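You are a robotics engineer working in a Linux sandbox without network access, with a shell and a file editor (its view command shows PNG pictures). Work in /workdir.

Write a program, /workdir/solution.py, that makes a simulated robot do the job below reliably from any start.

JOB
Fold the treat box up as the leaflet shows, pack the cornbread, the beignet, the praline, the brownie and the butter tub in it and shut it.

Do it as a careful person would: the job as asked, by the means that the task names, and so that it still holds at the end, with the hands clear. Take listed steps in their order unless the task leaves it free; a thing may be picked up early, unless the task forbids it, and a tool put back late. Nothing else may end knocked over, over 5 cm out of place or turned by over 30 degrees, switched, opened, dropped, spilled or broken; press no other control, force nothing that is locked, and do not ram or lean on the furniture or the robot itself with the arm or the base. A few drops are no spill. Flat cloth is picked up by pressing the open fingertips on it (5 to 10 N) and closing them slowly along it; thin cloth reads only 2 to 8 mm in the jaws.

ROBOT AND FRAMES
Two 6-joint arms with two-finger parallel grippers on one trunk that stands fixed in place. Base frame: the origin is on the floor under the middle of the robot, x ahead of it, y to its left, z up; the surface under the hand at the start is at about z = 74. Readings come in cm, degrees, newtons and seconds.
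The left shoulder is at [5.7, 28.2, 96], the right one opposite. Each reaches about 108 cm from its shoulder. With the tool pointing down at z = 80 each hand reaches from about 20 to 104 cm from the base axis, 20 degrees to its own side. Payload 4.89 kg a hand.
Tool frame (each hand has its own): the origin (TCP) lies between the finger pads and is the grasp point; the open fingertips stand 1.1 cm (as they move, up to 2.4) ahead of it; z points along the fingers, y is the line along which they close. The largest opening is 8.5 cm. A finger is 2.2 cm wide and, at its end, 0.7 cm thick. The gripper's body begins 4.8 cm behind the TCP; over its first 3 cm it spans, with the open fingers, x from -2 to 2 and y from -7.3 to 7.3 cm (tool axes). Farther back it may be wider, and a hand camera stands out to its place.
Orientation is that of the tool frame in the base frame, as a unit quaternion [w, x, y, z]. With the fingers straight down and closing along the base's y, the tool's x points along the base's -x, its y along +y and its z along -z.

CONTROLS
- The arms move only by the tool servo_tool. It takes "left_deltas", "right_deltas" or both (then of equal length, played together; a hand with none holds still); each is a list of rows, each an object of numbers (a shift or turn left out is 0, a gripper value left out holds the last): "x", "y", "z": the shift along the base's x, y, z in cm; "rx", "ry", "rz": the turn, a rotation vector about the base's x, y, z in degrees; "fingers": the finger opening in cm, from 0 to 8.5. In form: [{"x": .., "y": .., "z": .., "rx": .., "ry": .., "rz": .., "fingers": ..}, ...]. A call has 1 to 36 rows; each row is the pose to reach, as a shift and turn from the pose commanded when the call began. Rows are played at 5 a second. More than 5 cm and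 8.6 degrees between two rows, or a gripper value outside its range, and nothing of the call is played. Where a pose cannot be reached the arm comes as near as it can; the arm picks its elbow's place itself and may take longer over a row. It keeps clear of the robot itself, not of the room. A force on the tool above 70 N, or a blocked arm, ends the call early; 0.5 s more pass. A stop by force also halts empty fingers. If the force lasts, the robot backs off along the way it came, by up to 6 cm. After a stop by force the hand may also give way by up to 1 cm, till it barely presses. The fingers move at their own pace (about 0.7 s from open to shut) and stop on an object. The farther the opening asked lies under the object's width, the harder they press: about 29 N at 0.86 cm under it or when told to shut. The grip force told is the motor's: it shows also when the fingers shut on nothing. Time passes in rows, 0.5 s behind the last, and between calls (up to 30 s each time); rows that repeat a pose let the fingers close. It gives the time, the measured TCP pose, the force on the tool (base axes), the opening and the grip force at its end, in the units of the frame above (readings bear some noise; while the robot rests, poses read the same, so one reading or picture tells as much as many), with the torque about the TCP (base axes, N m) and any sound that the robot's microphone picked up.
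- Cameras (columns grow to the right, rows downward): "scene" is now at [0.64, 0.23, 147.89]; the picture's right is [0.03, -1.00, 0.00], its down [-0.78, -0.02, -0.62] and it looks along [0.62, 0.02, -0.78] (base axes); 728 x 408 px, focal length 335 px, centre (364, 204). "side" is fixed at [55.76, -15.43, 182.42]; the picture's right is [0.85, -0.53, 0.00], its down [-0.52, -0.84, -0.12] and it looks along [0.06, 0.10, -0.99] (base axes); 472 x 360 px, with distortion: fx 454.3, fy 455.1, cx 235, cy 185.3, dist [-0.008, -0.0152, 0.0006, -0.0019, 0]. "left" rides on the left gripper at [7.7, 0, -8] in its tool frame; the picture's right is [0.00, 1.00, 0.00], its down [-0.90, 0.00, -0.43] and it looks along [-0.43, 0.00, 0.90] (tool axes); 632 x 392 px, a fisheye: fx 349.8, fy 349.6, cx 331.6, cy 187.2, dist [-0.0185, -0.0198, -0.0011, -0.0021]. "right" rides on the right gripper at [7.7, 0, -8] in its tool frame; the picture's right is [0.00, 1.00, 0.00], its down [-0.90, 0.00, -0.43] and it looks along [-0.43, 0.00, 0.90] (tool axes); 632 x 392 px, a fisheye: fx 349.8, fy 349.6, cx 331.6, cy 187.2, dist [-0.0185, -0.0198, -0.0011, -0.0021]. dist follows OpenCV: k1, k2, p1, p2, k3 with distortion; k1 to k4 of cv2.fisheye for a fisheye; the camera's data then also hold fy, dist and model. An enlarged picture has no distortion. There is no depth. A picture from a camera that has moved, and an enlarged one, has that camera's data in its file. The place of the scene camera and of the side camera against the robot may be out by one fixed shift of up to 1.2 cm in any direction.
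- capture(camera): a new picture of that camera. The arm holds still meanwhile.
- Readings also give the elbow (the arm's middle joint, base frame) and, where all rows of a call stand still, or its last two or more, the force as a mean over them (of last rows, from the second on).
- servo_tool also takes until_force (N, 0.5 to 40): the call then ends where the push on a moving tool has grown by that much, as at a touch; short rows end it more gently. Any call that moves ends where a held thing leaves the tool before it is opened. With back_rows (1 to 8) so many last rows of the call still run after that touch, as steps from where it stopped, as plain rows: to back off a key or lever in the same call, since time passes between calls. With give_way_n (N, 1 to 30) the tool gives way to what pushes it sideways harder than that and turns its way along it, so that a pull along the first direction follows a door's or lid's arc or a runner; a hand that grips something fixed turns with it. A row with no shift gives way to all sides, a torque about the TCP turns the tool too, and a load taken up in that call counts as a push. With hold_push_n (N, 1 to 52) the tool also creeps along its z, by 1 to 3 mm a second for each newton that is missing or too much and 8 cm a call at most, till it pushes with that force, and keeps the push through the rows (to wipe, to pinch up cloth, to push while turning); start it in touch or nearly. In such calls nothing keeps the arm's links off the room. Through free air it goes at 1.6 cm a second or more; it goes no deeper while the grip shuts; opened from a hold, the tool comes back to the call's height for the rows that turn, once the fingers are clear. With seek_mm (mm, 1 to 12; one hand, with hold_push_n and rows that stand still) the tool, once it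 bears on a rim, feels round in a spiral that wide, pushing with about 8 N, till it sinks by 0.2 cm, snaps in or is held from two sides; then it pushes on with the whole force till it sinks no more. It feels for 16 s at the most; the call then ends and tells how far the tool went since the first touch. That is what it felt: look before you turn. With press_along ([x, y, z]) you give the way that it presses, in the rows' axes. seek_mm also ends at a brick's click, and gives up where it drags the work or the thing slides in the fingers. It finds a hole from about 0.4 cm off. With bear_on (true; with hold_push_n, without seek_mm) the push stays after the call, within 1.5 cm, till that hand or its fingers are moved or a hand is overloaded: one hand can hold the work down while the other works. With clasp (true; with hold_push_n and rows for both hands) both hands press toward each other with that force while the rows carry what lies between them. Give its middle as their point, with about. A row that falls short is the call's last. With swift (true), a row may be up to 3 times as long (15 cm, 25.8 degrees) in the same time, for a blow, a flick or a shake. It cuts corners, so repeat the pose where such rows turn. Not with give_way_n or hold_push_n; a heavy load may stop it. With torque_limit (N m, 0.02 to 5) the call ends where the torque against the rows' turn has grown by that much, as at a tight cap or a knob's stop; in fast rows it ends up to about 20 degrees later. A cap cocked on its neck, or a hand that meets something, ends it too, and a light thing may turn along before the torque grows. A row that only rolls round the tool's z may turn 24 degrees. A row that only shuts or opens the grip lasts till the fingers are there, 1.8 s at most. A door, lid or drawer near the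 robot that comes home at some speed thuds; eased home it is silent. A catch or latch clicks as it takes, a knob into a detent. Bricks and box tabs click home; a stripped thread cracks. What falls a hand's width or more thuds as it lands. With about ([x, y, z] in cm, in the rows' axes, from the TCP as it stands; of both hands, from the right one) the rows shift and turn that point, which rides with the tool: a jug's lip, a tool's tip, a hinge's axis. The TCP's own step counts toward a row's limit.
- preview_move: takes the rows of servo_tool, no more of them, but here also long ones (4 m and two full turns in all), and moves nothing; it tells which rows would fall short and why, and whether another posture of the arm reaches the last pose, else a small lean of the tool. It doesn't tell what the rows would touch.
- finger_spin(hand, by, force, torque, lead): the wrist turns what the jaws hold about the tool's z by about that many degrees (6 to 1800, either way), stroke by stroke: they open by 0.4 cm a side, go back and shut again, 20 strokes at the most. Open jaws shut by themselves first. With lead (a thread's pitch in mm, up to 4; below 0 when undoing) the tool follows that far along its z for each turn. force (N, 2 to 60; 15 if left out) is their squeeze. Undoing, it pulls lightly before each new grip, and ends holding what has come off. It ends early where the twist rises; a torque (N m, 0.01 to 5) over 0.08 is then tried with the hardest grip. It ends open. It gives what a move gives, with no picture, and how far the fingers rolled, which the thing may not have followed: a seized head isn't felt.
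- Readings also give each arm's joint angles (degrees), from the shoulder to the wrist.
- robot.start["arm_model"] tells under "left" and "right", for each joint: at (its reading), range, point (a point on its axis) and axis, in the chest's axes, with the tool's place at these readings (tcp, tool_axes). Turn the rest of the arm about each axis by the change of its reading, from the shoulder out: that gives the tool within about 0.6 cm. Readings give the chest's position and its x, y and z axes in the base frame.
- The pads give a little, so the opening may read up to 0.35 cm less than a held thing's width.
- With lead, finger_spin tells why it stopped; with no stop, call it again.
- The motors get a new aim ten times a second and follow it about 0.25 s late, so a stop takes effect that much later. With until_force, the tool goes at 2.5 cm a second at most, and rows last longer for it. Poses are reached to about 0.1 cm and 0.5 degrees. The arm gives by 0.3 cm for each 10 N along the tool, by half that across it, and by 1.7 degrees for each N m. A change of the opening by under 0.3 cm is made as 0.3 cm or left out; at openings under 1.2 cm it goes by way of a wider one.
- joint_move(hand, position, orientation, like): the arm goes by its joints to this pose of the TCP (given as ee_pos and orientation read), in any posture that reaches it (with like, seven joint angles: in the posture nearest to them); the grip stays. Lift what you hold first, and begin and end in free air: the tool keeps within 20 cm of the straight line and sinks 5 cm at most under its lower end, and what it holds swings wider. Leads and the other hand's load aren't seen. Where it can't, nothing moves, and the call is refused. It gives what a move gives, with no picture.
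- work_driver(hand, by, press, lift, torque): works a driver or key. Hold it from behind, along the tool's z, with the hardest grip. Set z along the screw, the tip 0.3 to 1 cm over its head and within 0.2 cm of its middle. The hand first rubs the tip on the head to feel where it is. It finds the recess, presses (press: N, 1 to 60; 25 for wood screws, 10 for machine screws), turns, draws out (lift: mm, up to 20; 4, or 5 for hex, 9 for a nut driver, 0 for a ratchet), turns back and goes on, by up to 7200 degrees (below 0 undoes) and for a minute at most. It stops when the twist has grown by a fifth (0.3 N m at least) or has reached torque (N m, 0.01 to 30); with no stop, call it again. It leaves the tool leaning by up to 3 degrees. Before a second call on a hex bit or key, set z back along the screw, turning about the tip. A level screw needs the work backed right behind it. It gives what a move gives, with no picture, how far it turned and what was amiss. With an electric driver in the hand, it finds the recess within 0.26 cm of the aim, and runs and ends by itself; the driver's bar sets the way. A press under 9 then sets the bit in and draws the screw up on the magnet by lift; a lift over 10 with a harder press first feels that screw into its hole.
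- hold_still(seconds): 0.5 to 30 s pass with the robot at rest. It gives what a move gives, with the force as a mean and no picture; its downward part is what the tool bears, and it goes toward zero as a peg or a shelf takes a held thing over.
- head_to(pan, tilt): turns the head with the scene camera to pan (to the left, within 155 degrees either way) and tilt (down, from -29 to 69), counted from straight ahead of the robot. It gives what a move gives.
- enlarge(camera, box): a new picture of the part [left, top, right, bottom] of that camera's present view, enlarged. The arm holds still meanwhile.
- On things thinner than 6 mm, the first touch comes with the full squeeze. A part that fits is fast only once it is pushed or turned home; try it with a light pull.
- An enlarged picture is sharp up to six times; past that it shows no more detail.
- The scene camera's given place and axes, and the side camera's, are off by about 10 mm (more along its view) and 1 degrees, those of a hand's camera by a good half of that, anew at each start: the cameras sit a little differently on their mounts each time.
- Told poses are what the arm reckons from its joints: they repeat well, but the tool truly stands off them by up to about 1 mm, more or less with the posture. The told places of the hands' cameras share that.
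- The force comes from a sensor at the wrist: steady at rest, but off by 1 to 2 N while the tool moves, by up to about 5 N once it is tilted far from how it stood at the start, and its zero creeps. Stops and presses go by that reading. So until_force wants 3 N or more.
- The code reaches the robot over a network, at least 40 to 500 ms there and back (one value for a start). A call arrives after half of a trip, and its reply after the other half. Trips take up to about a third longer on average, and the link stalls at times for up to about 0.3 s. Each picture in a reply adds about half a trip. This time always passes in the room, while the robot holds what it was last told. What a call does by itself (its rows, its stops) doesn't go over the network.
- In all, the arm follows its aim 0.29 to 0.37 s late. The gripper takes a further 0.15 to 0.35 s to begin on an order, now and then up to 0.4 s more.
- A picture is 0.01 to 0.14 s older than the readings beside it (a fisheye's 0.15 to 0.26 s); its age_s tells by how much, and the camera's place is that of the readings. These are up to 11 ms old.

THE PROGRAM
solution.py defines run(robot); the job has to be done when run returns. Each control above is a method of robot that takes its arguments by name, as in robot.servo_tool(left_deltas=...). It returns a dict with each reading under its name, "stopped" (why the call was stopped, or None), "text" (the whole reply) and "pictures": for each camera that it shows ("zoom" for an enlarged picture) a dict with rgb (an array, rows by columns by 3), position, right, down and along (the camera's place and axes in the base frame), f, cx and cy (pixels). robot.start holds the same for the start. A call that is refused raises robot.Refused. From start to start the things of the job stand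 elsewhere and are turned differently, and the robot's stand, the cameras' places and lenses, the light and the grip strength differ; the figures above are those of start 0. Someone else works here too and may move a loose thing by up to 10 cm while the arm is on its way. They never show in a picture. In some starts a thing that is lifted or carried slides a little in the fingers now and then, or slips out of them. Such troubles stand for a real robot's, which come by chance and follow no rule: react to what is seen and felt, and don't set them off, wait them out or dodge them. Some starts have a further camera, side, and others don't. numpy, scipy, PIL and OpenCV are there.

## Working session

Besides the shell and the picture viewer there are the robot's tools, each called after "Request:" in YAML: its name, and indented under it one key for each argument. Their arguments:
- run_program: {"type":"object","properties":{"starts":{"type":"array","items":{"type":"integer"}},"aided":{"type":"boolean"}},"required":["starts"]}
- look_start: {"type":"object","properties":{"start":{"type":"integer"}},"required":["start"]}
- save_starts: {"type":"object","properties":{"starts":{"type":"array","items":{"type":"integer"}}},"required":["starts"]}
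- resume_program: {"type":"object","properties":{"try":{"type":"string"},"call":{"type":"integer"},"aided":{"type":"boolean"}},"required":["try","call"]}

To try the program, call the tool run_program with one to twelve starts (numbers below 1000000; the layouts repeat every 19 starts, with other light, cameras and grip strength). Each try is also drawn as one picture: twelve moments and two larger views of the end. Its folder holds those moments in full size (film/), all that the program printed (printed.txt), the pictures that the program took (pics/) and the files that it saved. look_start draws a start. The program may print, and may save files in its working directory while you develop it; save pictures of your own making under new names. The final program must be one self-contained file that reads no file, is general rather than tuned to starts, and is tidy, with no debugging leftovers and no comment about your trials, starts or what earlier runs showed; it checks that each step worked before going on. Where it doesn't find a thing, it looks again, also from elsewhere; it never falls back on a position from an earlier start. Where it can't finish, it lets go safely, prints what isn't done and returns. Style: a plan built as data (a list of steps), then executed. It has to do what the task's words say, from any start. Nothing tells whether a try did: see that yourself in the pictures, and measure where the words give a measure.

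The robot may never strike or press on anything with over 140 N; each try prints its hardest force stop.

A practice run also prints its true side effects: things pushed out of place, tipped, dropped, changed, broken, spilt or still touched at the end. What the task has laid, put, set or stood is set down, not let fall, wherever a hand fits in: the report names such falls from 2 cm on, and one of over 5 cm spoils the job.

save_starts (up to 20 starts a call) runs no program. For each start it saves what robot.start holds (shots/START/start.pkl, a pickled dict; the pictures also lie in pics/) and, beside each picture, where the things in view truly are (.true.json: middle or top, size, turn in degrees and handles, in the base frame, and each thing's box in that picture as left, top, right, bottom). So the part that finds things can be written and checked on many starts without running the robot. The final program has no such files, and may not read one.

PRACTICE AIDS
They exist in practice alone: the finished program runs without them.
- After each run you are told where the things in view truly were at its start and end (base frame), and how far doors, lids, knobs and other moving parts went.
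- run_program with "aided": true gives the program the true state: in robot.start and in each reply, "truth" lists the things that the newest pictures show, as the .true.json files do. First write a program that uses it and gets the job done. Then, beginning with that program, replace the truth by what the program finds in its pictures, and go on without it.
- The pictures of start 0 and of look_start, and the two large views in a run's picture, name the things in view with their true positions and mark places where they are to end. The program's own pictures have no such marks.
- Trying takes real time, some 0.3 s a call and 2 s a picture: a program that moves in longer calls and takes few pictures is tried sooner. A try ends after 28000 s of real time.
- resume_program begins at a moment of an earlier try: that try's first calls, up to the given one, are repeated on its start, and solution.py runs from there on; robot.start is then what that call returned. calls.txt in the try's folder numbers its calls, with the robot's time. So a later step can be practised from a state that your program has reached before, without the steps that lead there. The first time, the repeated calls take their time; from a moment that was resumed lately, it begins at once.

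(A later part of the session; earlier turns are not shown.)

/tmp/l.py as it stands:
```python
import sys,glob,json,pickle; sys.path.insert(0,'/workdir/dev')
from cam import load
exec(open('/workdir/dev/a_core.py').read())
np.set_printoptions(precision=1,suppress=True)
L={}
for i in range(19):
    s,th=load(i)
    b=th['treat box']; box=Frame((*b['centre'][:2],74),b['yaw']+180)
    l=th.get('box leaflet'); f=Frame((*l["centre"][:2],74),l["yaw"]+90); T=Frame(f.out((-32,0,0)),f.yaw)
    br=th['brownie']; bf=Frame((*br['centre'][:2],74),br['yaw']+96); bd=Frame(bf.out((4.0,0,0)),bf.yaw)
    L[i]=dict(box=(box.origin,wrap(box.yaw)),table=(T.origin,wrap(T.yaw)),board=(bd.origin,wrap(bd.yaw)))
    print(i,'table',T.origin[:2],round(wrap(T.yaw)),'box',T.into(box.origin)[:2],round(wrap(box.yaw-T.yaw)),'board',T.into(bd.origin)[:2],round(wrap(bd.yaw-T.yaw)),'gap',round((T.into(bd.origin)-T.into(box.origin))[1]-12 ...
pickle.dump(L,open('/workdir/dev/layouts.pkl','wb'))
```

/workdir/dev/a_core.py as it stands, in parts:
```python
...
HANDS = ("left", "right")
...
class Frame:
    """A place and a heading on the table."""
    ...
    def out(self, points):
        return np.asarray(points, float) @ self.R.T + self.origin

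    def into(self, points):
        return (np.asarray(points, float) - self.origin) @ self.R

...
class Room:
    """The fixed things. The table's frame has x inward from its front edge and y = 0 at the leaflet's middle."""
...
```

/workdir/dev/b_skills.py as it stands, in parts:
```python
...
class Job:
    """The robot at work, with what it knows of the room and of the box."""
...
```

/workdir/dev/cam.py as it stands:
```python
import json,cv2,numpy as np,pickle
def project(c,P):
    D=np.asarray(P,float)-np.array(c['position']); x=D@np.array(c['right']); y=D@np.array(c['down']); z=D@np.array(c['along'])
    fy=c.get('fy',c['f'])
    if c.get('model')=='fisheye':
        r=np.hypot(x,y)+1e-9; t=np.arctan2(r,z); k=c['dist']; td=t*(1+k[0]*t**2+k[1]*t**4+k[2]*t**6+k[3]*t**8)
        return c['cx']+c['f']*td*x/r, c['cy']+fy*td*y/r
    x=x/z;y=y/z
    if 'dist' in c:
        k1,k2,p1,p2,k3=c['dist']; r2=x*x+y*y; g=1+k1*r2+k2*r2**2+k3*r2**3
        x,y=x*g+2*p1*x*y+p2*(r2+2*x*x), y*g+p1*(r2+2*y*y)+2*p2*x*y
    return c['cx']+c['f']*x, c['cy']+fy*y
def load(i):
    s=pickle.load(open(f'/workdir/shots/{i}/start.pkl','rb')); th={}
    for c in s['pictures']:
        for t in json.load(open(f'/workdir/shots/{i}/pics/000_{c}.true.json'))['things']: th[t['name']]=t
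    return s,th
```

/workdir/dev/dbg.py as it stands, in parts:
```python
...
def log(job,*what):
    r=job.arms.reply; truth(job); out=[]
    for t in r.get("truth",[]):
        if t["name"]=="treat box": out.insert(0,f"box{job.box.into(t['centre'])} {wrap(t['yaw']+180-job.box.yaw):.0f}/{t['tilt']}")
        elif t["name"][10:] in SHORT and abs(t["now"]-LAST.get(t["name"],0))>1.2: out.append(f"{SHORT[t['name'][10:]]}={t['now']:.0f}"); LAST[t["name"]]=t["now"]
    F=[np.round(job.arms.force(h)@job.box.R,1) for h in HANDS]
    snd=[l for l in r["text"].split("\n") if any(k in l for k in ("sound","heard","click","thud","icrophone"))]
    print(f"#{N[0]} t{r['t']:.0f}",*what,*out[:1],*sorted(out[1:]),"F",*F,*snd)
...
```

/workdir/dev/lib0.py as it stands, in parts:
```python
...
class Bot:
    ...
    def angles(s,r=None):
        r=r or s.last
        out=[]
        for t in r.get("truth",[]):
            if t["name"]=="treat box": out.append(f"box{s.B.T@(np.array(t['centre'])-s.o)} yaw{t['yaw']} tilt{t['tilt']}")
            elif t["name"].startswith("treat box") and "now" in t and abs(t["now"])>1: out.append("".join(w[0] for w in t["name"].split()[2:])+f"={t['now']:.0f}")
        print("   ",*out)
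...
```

View /tmp/a.png

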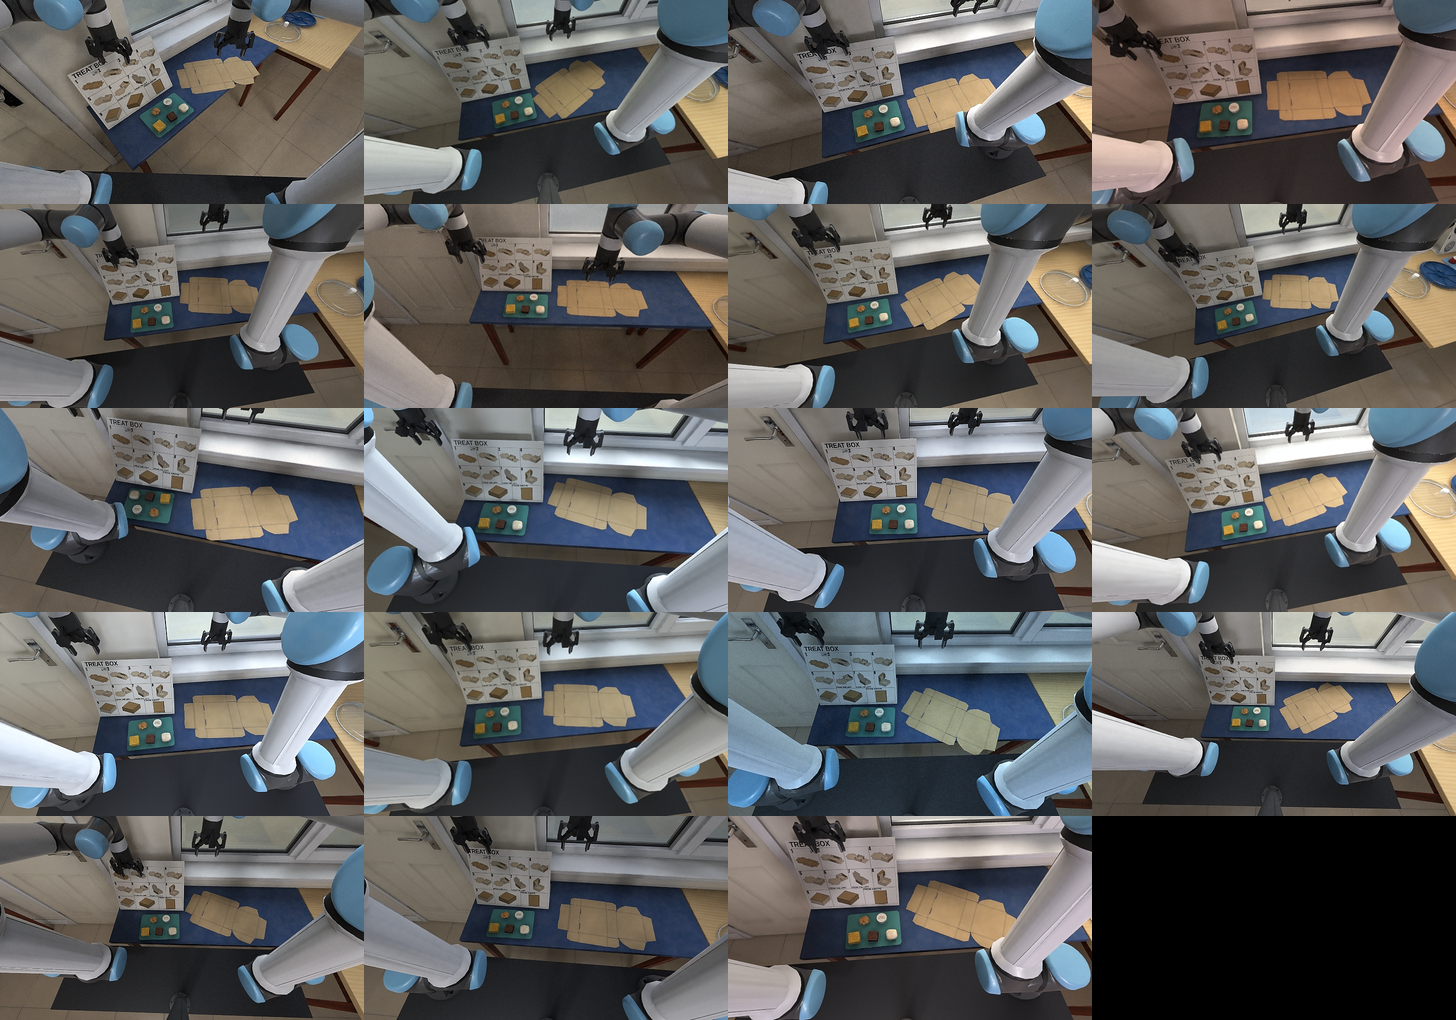

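```bash
cd /workdir; grep -l leaflet shots/*/pics/*.true.json | cut -d/ -f2 | sort -un | tr '\n' ' '; grep -h leaflet runs/003*/printed.txt | head -2 | cut -c1-200; ls shots/9/pics; python3 - <<'EOF'
import sys; sys.path.insert(0,'/workdir/dev')
from cam import load
for i in range(9,19):
    s,th=load(i); print(i,[ (k,th[k]['centre'],th[k]['yaw']) for k in ('box leaflet','teal cutting board','brownie') if k in th],list(s['pictures']))
EOF
```

```text
0 1 2 3 4 5 6 7 8 10 11 12 13 14 15 16 17 18 000_left.json
000_left.png
000_left.true.json
000_right.json
000_right.png
000_right.true.json
000_scene.json
000_scene.png
000_scene.true.json
000_side.json
000_side.png
000_side.true.json
9 [('brownie', [32.6, 24.5, 75.8], -97.0)] ['scene', 'right', 'left', 'side']
10 [('box leaflet', [51.9, 15.5, 87.3], -90.0), ('teal cutting board', [30.6, 7.5, 74.4], -92.0), ('brownie', [26.6, 7.6, 75.8], -98.0)] ['scene', 'right', 'left', 'side']
11 [('box leaflet', [51.6, 20.0, 87.3], -89.0), ('teal cutting board', [30.9, 11.7, 74.4], -89.0), ('brownie', [26.9, 11.7, 75.8], -95.0)] ['scene', 'right', 'left', 'side']
12 [('box leaflet', [51.8, 21.3, 87.3], -92.0), ('brownie', [26.6, 13.7, 75.8], -94.0)] ['scene', 'right', 'left', 'side']
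13 [('box leaflet', [58.1, 16.4, 87.3], -90.0), ('brownie', [32.1, 19.7, 75.8], -96.0)] ['scene', 'right', 'left', 'side']
14 [('box leaflet', [56.9, 25.5, 87.3], -90.0), ('brownie', [32.5, 17.8, 75.8], -98.0)] ['scene', 'right', 'left', 'side']
15 [('box leaflet', [51.9, 20.5, 87.3], -90.0), ('teal cutting board', [32.3, 14.5, 74.4], -90.0), ('brownie', [28.3, 14.5, 75.8], -96.0)] ['scene', 'right', 'left', 'side']
16 [('box leaflet', [51.9, 20.5, 87.3], -90.0), ('teal cutting board', [30.5, 13.8, 74.4], -87.0), ('brownie', [26.5, 13.6, 75.8], -93.0)] ['scene', 'right', 'left', 'side']
17 [('box leaflet', [57.0, 24.0, 87.3], -91.0), ('teal cutting board', [36.3, 22.7, 74.4], -89.0), ('brownie', [32.3, 22.6, 75.8], -95.0)] ['scene', 'right', 'left', 'side']
18 [('box leaflet', [52.9, 21.3, 87.3], -91.0), ('teal cutting board', [31.1, 12.4, 74.4], -88.0), ('brownie', [27.1, 12.2, 75.8], -94.0)] ['scene', 'right', 'left', 'side']
```

```bash
cd /workdir; sed -i "s/l=th.get('box leaflet');/l=th.get('box leaflet',dict(centre=[62,24,0],yaw=-90));/" /tmp/l.py; python3 /tmp/l.py | tail -10 | cut -c1-80
cat > dev/feas.py <<'EOF'
import sys,pickle,itertools
exec(open('/workdir/dev/a_core.py').read()+open('/workdir/dev/b_skills.py').read())
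from multiprocessing import Pool
L=pickle.load(open('/workdir/dev/layouts.pkl','rb'))
class Skip(Exception): pass
def ts(self,stance,*a): raise Skip(stance)
Job.take_stance=ts
_bs=Job.best_stance
def bs(self,*a,**k): raise Skip(_bs(self,*a,**k))
Job.best_stance=bs
class R: start={f'{h}_{k}':v for h in HANDS for k,v in(('orientation',[0,0,1,0]),('ee_pos',[50,0,100]),('grip_width',8))}
A=[(("fold_side","far"),{"far side":91,"far front ear":-15,"far back ear":-15}),(("fold_side","near"),{"near side":91,"near front ear":-15,"near back ear":-15})]+[(("fold_ear",s,e),{f"{s} {e} ear":90}) for e in("back","front") for s in("near","far")]+[(("raise_front",),{"front wall": 48, "wall top": 14, "inner wall": 12}),(("tuck_front",),{"front wall":90,"wall top":90,"inner wall":90})]
B=[(("fold_wing","far"),{"far wing":99}),(("fold_wing","near"),{"near wing":99}),(("fold_flap",),{"flap":62}),(("lift_lid",),{"back wall":12,"lid":17}),(("raise_lid",),{"back wall":40,"lid":24}),(("shut_lid",),{})]
def ev(a):
    i,phase,depth,yaw=a
    T=Frame(*L[i]['table']); edge=T.into(L[i]['board'][0])[1]-12.3
    job=Job(R); job.room=Room(T); out=''
    job.box=Frame(T.out((depth,edge-(22.5 if phase=='A' else 12)-abs(yaw)*0.12,0)),T.yaw+yaw)
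    if phase=='B':
        for _,d in A: job.angles.update(d)
    for (n,*args),d in (A if phase=='A' else B):
        try: getattr(job,n)(*args)
        except Skip as e: s=e.args[0]; out+=f" {max(s.room,-9):4.1f}{(s.hand or '-')[0]}"
        job.angles.update(d)
    return f"{i:2d} {phase} d{depth} y{yaw:3d} {job.box.origin[:2].round()} {out}"
with Pool(2) as p:
    for r in p.imap(ev,itertools.product(*map(eval,sys.argv[1:5]))): print(r)
EOF
export OMP_NUM_THREADS=1 OPENBLAS_NUM_THREADS=1; time python3 dev/feas.py "[0,2,10,8,9]" "'AB'" "[16,18,20]" "[0]"
```

```text
9 table [30. 24.] 0 box [ 20.1 -41.3] -15 board [6.6 0.4] -1 gap 29.7 ['scene', 
10 table [19.9 15.5] 0 box [ 18.1 -44.8] -22 board [10.7 -8. ] -2 gap 24.8 ['sce
11 table [19.6 19.4] 1 box [ 19.7 -41.3] 10 board [11.2 -7.9] 0 gap 21.4 ['scene
12 table [19.8 22.4] -2 box [ 20.6 -45.3] -2 board [11.1 -8.2] 4 gap 25.1 ['scen
13 table [26.1 16.4] 0 box [ 16.8 -40.6] -8 board [10.   3.3] 0 gap 31.9 ['scene
14 table [24.9 25.5] 0 box [ 15.5 -43.3] -29 board [11.6 -7.8] -2 gap 23.5 ['sce
15 table [19.9 20.5] 0 box [ 20.7 -44.5] 27 board [12.4 -6. ] 0 gap 26.5 ['scene
16 table [19.9 20.5] 0 box [ 22.4 -42.2] -23 board [10.6 -6.7] 3 gap 23.5 ['scen
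17 table [25.  24.6] -1 box [ 17.3 -46.1] -4 board [11.3 -1.7] 2 gap 32.4 ['scen
18 table [20.9 21.9] -1 box [ 20.  -44.4] -25 board [10.4 -9.3] 3 gap 23.1 ['sce
 0 A d16 y  0 [ 76. -10.]   2.0r  2.0l  2.0r  2.0r  2.0r  1.9l  1.2l  1.6l
 0 A d18 y  0 [78. -8.]   2.0r  2.0l  2.0r -9.0-  2.0r  0.2l  1.2l  1.6l
 0 A d20 y  0 [79. -7.]   0.0r  2.0l  2.0r -9.0-  1.4r -1.5l  1.2l  1.6l
 0 B d16 y  0 [69. -2.]   2.0r  2.0r  2.0r -9.0-  2.0r -9.0-
 0 B d18 y  0 [70. -1.]   0.0r  1.9r  2.0r -9.0- -9.0- -9.0-
 0 B d20 y  0 [72.  1.]  -9.0-  2.0r  2.0r -9.0- -9.0- -9.0-
 2 A d16 y  0 [ 36. -29.]   2.0l  2.0l  0.3l  1.7r  2.0l  1.9l  0.6l  1.6l
 2 A d18 y  0 [ 38. -29.]   2.0l  2.0l  1.4l  2.0r  2.0l  1.4l  0.6l  1.6l
 2 A d20 y  0 [ 40. -29.]   0.0l  2.0l  0.7l  2.0r  2.0l -0.3l  0.6l  1.6l
 2 B d16 y  0 [ 36. -19.]   2.0r  0.9l  2.0r  2.0r  2.0r  2.0r
 2 B d18 y  0 [ 38. -19.]   2.0r  1.0l  2.0r  2.0r  2.0r  2.0r
 2 B d20 y  0 [ 40. -19.]   0.9r  2.0l  2.0r  2.0r  2.0r  2.0r
10 A d16 y  0 [ 36. -27.]   2.0l  2.0l  0.1l  2.0r  2.0l  2.0l  2.0l  1.6l
10 A d18 y  0 [ 38. -27.]   2.0l  2.0l  1.2l  2.0r  2.0l  1.4l  2.0l  1.6l
10 A d20 y  0 [ 40. -27.]   0.0l  2.0l  1.0l  2.0r  2.0l -0.5l  1.7l  1.6l
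10 B d16 y  0 [ 36. -17.]   2.0r  1.1l  2.0r  2.0r  2.0r  2.0r
10 B d18 y  0 [ 38. -17.]   2.0r  1.7l  2.0r  2.0r  2.0r  2.0r
10 B d20 y  0 [ 40. -17.]   0.9r  2.0l  2.0r  2.0r  2.0r  2.0r
 8 A d16 y  0 [ 36. -10.]   2.0l  2.0l  2.0l  2.0l  2.0l  1.9l  0.4l  1.6l
 8 A d18 y  0 [ 38. -10.]   2.0l  2.0l  2.0l  2.0l  2.0l  0.8l  0.4l  1.6l
 8 A d20 y  0 [ 40. -10.]   0.0l  2.0l  2.0l  2.0l  2.0l -0.3l  0.4l  1.6l
 8 B d16 y  0 [36.  1.]   2.0l  1.9r  2.0l  2.0r  2.0r  2.0r
 8 B d18 y  0 [38.  1.]   2.0l  2.0r  2.0l  2.0r  2.0r  2.0r
 8 B d20 y  0 [40.  1.]   0.9l  2.0r  2.0l  2.0r  2.0r  2.0r
 9 A d16 y  0 [ 46. -10.]   2.0l  2.0l  2.0l  2.0l  2.0l  0.9l  0.4l  1.6l
 9 A d18 y  0 [ 48. -10.]   2.0l  2.0l  2.0l  2.0l  2.0l -0.2l  0.4l  1.6l
 9 A d20 y  0 [ 50. -10.]   0.0l  2.0l  2.0r  2.0l  2.0l -1.5l  0.4l  1.6l
 9 B d16 y  0 [46.  0.]   2.0l  2.0r  2.0l  2.0r  2.0r  2.0r
 9 B d18 y  0 [48.  0.]   2.0l  2.0r  2.0l  2.0r  2.0r  2.0r
 9 B d20 y  0 [50.  0.]   0.9l  2.0r  2.0l  2.0r  2.0r  2.0r
real	0m17.711s
user	0m34.369s
sys	0m0.113s
```

```bash
cd /workdir; export OMP_NUM_THREADS=1 OPENBLAS_NUM_THREADS=1; python3 dev/feas.py "[0]" "'AB'" "[13,15,17,19]" "[0,-10,-20,-30]"; python3 dev/feas.py "range(1,19)" "'AB'" "[17.5]" "[0]"
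```

```text
 0 A d13 y  0 [ 74. -12.]   2.0l  2.0l  2.0r  2.0r  2.0r  2.0l  1.2l  1.6l
 0 A d13 y-10 [ 75. -13.]   2.0l  2.0l  2.0r  2.0r  2.0l  2.0l  2.0l  1.6l
 0 A d13 y-20 [ 76. -14.]   2.0l  2.0l  2.0r  2.0r  2.0l  2.0l  2.0l  1.6l
 0 A d13 y-30 [ 77. -14.]   2.0r  2.0l  2.0r  2.0r  2.0l  1.4r  2.0l  1.6l
 0 A d15 y  0 [ 76. -10.]   2.0r  2.0l  2.0r  2.0r  2.0r  2.0l  1.2l  1.6l
 0 A d15 y-10 [ 76. -11.]   2.0r  2.0l  2.0r  2.0r  2.0l  2.0l  2.0l  1.6l
 0 A d15 y-20 [ 77. -12.]   2.0l  2.0l  2.0r  2.0r  2.0l  1.7l  2.0l  1.6l
 0 A d15 y-30 [ 78. -13.]   2.0r  2.0l  2.0r  2.0r  2.0l  1.4r  1.8l  1.6l
 0 A d17 y  0 [77. -9.]   2.0r  2.0l  2.0r -9.0-  2.0r  1.1l  1.2l  1.6l
 0 A d17 y-10 [ 78. -10.]   2.0r  2.0l  2.0r  2.0r  2.0l  0.8l  1.1l  1.6l
 0 A d17 y-20 [ 79. -11.]   2.0r  2.0l  2.0r  2.0r  2.0l  1.4r  1.7l  1.1l
 0 A d17 y-30 [ 80. -12.]   2.0r  2.0l  2.0r  2.0r  2.0l  0.3r  1.8l  0.6l
 0 A d19 y  0 [78. -8.]   1.0r  2.0l  2.0r -9.0-  2.0r -0.6l  1.2l  1.6l
 0 A d19 y-10 [79. -8.]   2.0r  2.0l  2.0r -9.0-  2.0l  0.4l -0.1l  1.6l
 0 A d19 y-20 [80. -9.]   2.0r  2.0l  2.0r -9.0-  2.0l -9.0-  1.7l -0.5l
 0 A d19 y-30 [ 81. -10.]   2.0r  2.0l  2.0r -9.0-  2.0l -9.0-  1.3l  0.1l
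 0 B d13 y  0 [67. -4.]   2.0r  2.0r  2.0r -9.0-  2.0r -9.0-
 0 B d13 y-10 [68. -5.]   2.0r  2.0r  2.0r  2.0r  2.0r  2.0r
 0 B d13 y-20 [68. -6.]   2.0r  2.0r  2.0r  2.0r  2.0r  2.0r
 0 B d13 y-30 [69. -7.]   2.0r  2.0r  2.0r  2.0r  2.0r  2.0r
 0 B d15 y  0 [68. -3.]   2.0r  2.0r  2.0r -9.0-  2.0r -9.0-
 0 B d15 y-10 [69. -4.]   2.0r  2.0r  2.0r  2.0r  2.0r  2.0r
 0 B d15 y-20 [70. -5.]   2.0r  2.0r  2.0r  2.0r  2.0r  2.0r
 0 B d15 y-30 [71. -6.]   2.0r  2.0r  2.0r  2.0r  2.0r  2.0r
 0 B d17 y  0 [70. -2.]   1.8r  2.0r  2.0r -9.0-  2.0r -9.0-
 0 B d17 y-10 [70. -2.]   2.0r  2.0r  2.0r  2.0r  2.0r  2.0r
 0 B d17 y-20 [71. -3.]   2.0r  2.0r  2.0r  2.0r  2.0r  2.0r
 0 B d17 y-30 [72. -4.]   2.0r  2.0r  2.0r  2.0r  2.0r  2.0r
 0 B d19 y  0 [71. -0.]  -9.0-  2.0r  2.0r -9.0- -9.0- -9.0-
 0 B d19 y-10 [72. -1.]   2.0r  2.0r  2.0r  2.0r  2.0r -9.0-
 0 B d19 y-20 [73. -2.]   2.0r  2.0r  2.0r  1.6r  1.6r  1.6r
 0 B d19 y-30 [74. -3.]   2.0r  2.0r  2.0r  0.9r  0.9r  0.9r
 1 A d17.5 y  0 [ 40. -23.]   2.0l  2.0l  1.8l  2.0r  2.0l  1.6l  2.0l  1.6l
 1 B d17.5 y  0 [ 39. -12.]   2.0l  2.0l  2.0l  2.0r  2.0r  2.0r
 2 A d17.5 y  0 [ 37. -29.]   2.0l  2.0l  1.1l  2.0r  2.0l  1.8l  0.6l  1.6l
 2 B d17.5 y  0 [ 37. -19.]   2.0r  1.0l  2.0r  2.0r  2.0r  2.0r
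 3 A d17.5 y  0 [ 37. -18.]   2.0l  2.0l  1.7l  2.0l  2.0l  1.8l  0.4l  1.6l
 3 B d17.5 y  0 [37. -7.]   2.0l  2.0l  2.0l  2.0r  2.0r  2.0r
 4 A d17.5 y  0 [ 43. -23.]   2.0l  2.0l  2.0l  2.0l  2.0l  1.8l  0.4l  1.6l
 4 B d17.5 y  0 [ 43. -13.]   2.0l  2.0l  2.0r  2.0r  2.0r  2.0r
 5 A d17.5 y  0 [ 67. -21.]   2.0r  2.0l  2.0r  2.0r  2.0l  1.8r  2.0l  1.6l
 5 B d17.5 y  0 [ 67. -11.]   2.0r  2.0r  2.0r  2.0r  2.0r  2.0r
 6 A d17.5 y  0 [ 42. -22.]   2.0l  2.0l  1.9l  2.0l  2.0l  1.8l  0.4l  1.6l
 6 B d17.5 y  0 [ 43. -11.]   2.0l  2.0l  2.0l  2.0r  2.0r  2.0r
 7 A d17.5 y  0 [ 42. -21.]   2.0l  2.0l  1.9l  2.0l  2.0l  1.8l  0.4l  1.6l
 7 B d17.5 y  0 [ 42. -11.]   2.0l  1.9r  2.0l  2.0r  2.0r  2.0r
 8 A d17.5 y  0 [ 37. -10.]   2.0l  2.0l  2.0l  2.0l  2.0l  1.1l  0.4l  1.6l
 8 B d17.5 y  0 [37.  1.]   2.0l  2.0r  2.0l  2.0r  2.0r  2.0r
 9 A d17.5 y  0 [ 48. -10.]   2.0l  2.0l  2.0l  2.0l  2.0l  0.1l  0.4l  1.6l
 9 B d17.5 y  0 [48.  0.]   2.0l  2.0r  2.0l  2.0r  2.0r  2.0r
10 A d17.5 y  0 [ 37. -27.]   2.0l  2.0l  0.9l  2.0r  2.0l  1.8l  2.0l  1.6l
10 B d17.5 y  0 [ 37. -17.]   2.0r  1.7l  2.0r  2.0r  2.0r  2.0r
11 A d17.5 y  0 [ 38. -23.]   2.0l  2.0l  1.8l  2.0r  2.0l  1.8l  2.0l  1.6l
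11 B d17.5 y  0 [ 38. -12.]   2.0l  2.0l  2.0l  2.0r  2.0r  2.0r
12 A d17.5 y  0 [ 36. -21.]   2.0l  2.0l  1.5l  2.0r  2.0l  1.8l  2.0l  1.6l
12 B d17.5 y  0 [ 36. -11.]   2.0r  2.0l  2.0l  2.0r  2.0r  2.0r
13 A d17.5 y  0 [ 44. -15.]   2.0l  2.0l  2.0l  2.0l  2.0l -1.9l  0.4l  1.6l
13 B d17.5 y  0 [44. -5.]   2.0l  2.0r  2.0l  2.0r  2.0r  2.0r
14 A d17.5 y  0 [ 42. -17.]   2.0l  2.0l  2.0l  2.0l  2.0l  1.8l  2.0l  1.6l
14 B d17.5 y  0 [42. -7.]   2.0l  2.0r  2.0l  2.0r  2.0r  2.0r
15 A d17.5 y  0 [ 37. -20.]   2.0l  2.0l  1.8l  2.0r  2.0l  1.8l  1.2l  1.6l
15 B d17.5 y  0 [ 37. -10.]   2.0l  2.0l  2.0l  2.0r  2.0r  2.0r
16 A d17.5 y  0 [ 37. -21.]   2.0l  2.0l  1.9l  2.0r  2.0l  1.8l  1.7l  1.6l
16 B d17.5 y  0 [ 37. -10.]   2.0l  2.0l  2.0l  2.0r  2.0r  2.0r
17 A d17.5 y  0 [ 42. -12.]   2.0l  2.0l  2.0l  2.0l  2.0l  1.8l  0.4l  1.6l
17 B d17.5 y  0 [42. -2.]   2.0l  2.0r  2.0l  2.0r  2.0r  2.0r
18 A d17.5 y  0 [ 38. -23.]   2.0l  2.0l  1.7l  2.0r  2.0l  1.8l  2.0l  1.6l
18 B d17.5 y  0 [ 38. -12.]   2.0l  2.0l  2.0l  2.0r  2.0r  2.0r
```

```bash
cd /workdir; cat > /tmp/c.py <<'EOF'
import sys,pickle; sys.path.insert(0,'/workdir/dev')
from cam import load,project
exec(open('/workdir/dev/a_core.py').read())
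L=pickle.load(open('/workdir/dev/layouts.pkl','rb'))
np.set_printoptions(precision=2,suppress=True,linewidth=200)
def samp(c,P):
    u,v=project(c,P); H,W=c['rgb'].shape[:2]; ok=(u>2)&(u<W-3)&(v>2)&(v<H-3)&((P-np.array(c['position']))@np.array(c['along'])>0)
    if ok.sum()<len(P)*0.6: return None
    x=np.median(cv2.blur(c['rgb'],(3,3))[v[ok].astype(int),u[ok].astype(int)].astype(float),0)+4
    return np.array([np.log(x[0]/x[2]),np.log(x[1]/np.sqrt(x[0]*x[2])),np.log(x.mean())])
g=lambda a,b,c,d,z:np.array([(x,y,z) for x in np.linspace(a,b,9) for y in np.linspace(c,d,9)])
for i in range(19):
    s,th=load(i); B=Frame(*L[i]['box']);T=Frame(*L[i]['table']);D=Frame(*L[i]['board'])
    for cam in ('scene','right','left'):
        c=s['pictures'][cam]
        t=samp(c,np.vstack([T.out(g(2,37,-75,-24,0))[np.abs(B.into(T.out(g(2,37,-75,-24,0)))[:,0])>16]]))
        k=samp(c,B.out(g(-7,7,-10,10,.2))); b=samp(c,D.out(g(-7,7,-11,11,.8))); 
        print(i,cam,'table',t,'card',None if k is None or t is None else k-t,'board',None if b is None or t is None else b-t) if cam!='left' else None
EOF
python3 /tmp/c.py; python3 - <<'EOF'
from PIL import Image
import pickle
W=Image.new('RGB',(316*5,196*4))
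for i in range(19):
    s=pickle.load(open(f'/workdir/shots/{i}/start.pkl','rb'))
    W.paste(Image.fromarray(s['pictures']['right']['rgb']).resize((316,196),Image.LANCZOS),((i%5)*316,(i//5)*196))
W.save('/tmp/a.png')
print({k:(v if k!='rgb' else v.shape) for k,v in s['pictures']['right'].items()}); print({k:(v if k!='rgb' else v.shape) for k,v in s['pictures']['scene'].items()}); print([k for k in s])
EOF
```

```text
0 scene table [-0.63 -0.05  4.26] card [1.   0.11 0.64] board [ 0.18  0.31 -0.06]
0 right table [-0.63 -0.05  4.  ] card [1.03 0.09 0.63] board [0.16 0.29 0.19]
1 scene table [-0.45  0.05  4.23] card [0.92 0.05 0.55] board [ 0.06  0.24 -0.02]
1 right table None card None board None
2 scene table [-0.56 -0.04  4.24] card [1.   0.1  0.89] board [0.18 0.28 0.12]
2 right table [-0.55 -0.05  4.23] card None board None
3 scene table [-0.31 -0.11  3.77] card [1.   0.14 1.06] board [0.26 0.28 0.4 ]
3 right table [-0.5  -0.03  3.87] card None board None
4 scene table [-0.58 -0.07  4.03] card [1.02 0.12 0.55] board [0.19 0.34 0.19]
4 right table None card None board None
5 scene table [-0.42 -0.05  4.04] card [1.   0.12 0.86] board [0.21 0.29 0.25]
5 right table [-0.39 -0.06  4.12] card [0.99 0.13 0.77] board [0.14 0.33 0.26]
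6 scene table [-0.51 -0.06  4.08] card [0.97 0.13 0.94] board [0.21 0.29 0.38]
6 right table None card None board None
7 scene table [-0.56 -0.04  4.36] card [1.02 0.11 0.65] board [ 0.23  0.29 -0.14]
7 right table [-0.53 -0.05  4.24] card None board None
8 scene table [-0.57 -0.07  4.14] card [0.94 0.12 0.91] board [ 0.25  0.36 -0.04]
8 right table [-0.58 -0.04  4.04] card None board None
9 scene table [-0.57 -0.04  3.88] card [0.88 0.11 1.03] board [0.18 0.27 0.41]
9 right table [-0.55 -0.04  3.77] card [0.89 0.11 1.11] board None
10 scene table [-0.71 -0.05  4.35] card [1.01 0.1  0.64] board [0.24 0.34 0.1 ]
10 right table None card None board None
11 scene table [-0.58 -0.04  4.64] card [1.01 0.1  0.54] board [ 0.18  0.36 -0.01]
11 right table None card None board None
12 scene table [-0.53 -0.05  4.14] card [0.86 0.1  0.85] board [0.08 0.34 0.32]
12 right table None card None board None
13 scene table [-0.65 -0.04  4.14] card [0.97 0.11 0.84] board [0.26 0.34 0.09]
13 right table [-0.53 -0.04  4.05] card None board None
14 scene table [-0.93  0.01  4.2 ] card [1.06 0.09 0.79] board [0.22 0.29 0.1 ]
14 right table [-0.65 -0.03  4.18] card None board None
15 scene table [-0.65 -0.05  4.52] card [1.06 0.11 0.55] board [ 0.19  0.33 -0.06]
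15 right table None card None board None
16 scene table [-0.6  -0.1   4.01] card [1.02 0.16 0.68] board [0.19 0.35 0.15]
16 right table None card None board None
17 scene table [-0.6  -0.06  3.82] card [0.99 0.11 0.87] board [0.2  0.3  0.28]
17 right table [-0.62 -0.06  3.85] card None board None
18 scene table [-0.49 -0.05  4.26] card [1.01 0.11 0.67] board [0.25 0.3  0.07]
18 right table None card None board None
{'position': array([ 59.08, -30.09, 112.35]), 'right': array([-0.0019,  1.    , -0.    ]), 'down': array([0.9029, 0.0017, 0.43  ]), 'along': array([ 4.300e-01,  8.000e-04, -9.029e-01]), 'f': 349.8, 'cx': 331.6, 'cy': 187.2, 'fy': 349.6, 'dist': array([-0.0185, -0.0198, -0.0011, -0.0021]), 'model': 'fisheye', 'age_s': 0.181, 'rgb': (392, 632, 3)}
{'position': array([ -0.99,  -0.64, 146.28]), 'right': array([-0.0838, -0.9965,  0.    ]), 'down': array([-0.8831,  0.0742, -0.4632]), 'along': array([ 0.4616, -0.0388, -0.8862]), 'f': 334.6, 'cx': 364.0, 'cy': 204.0, 'age_s': 0.037, 'rgb': (408, 728, 3)}
['stopped', 'text', 't', 'left_ee_pos', 'left_orientation', 'left_wrist_force', 'left_wrist_torque', 'left_grip_width', 'left_finger_force', 'left_joint angles', 'left_elbow', 'right_ee_pos', 'right_orientation', 'right_wrist_force', 'right_wrist_torque', 'right_grip_width', 'right_finger_force', 'right_joint angles', 'right_elbow', 'chest position', 'chest axes', 'head pan, tilt', 'pictures', 'arm_model']
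```

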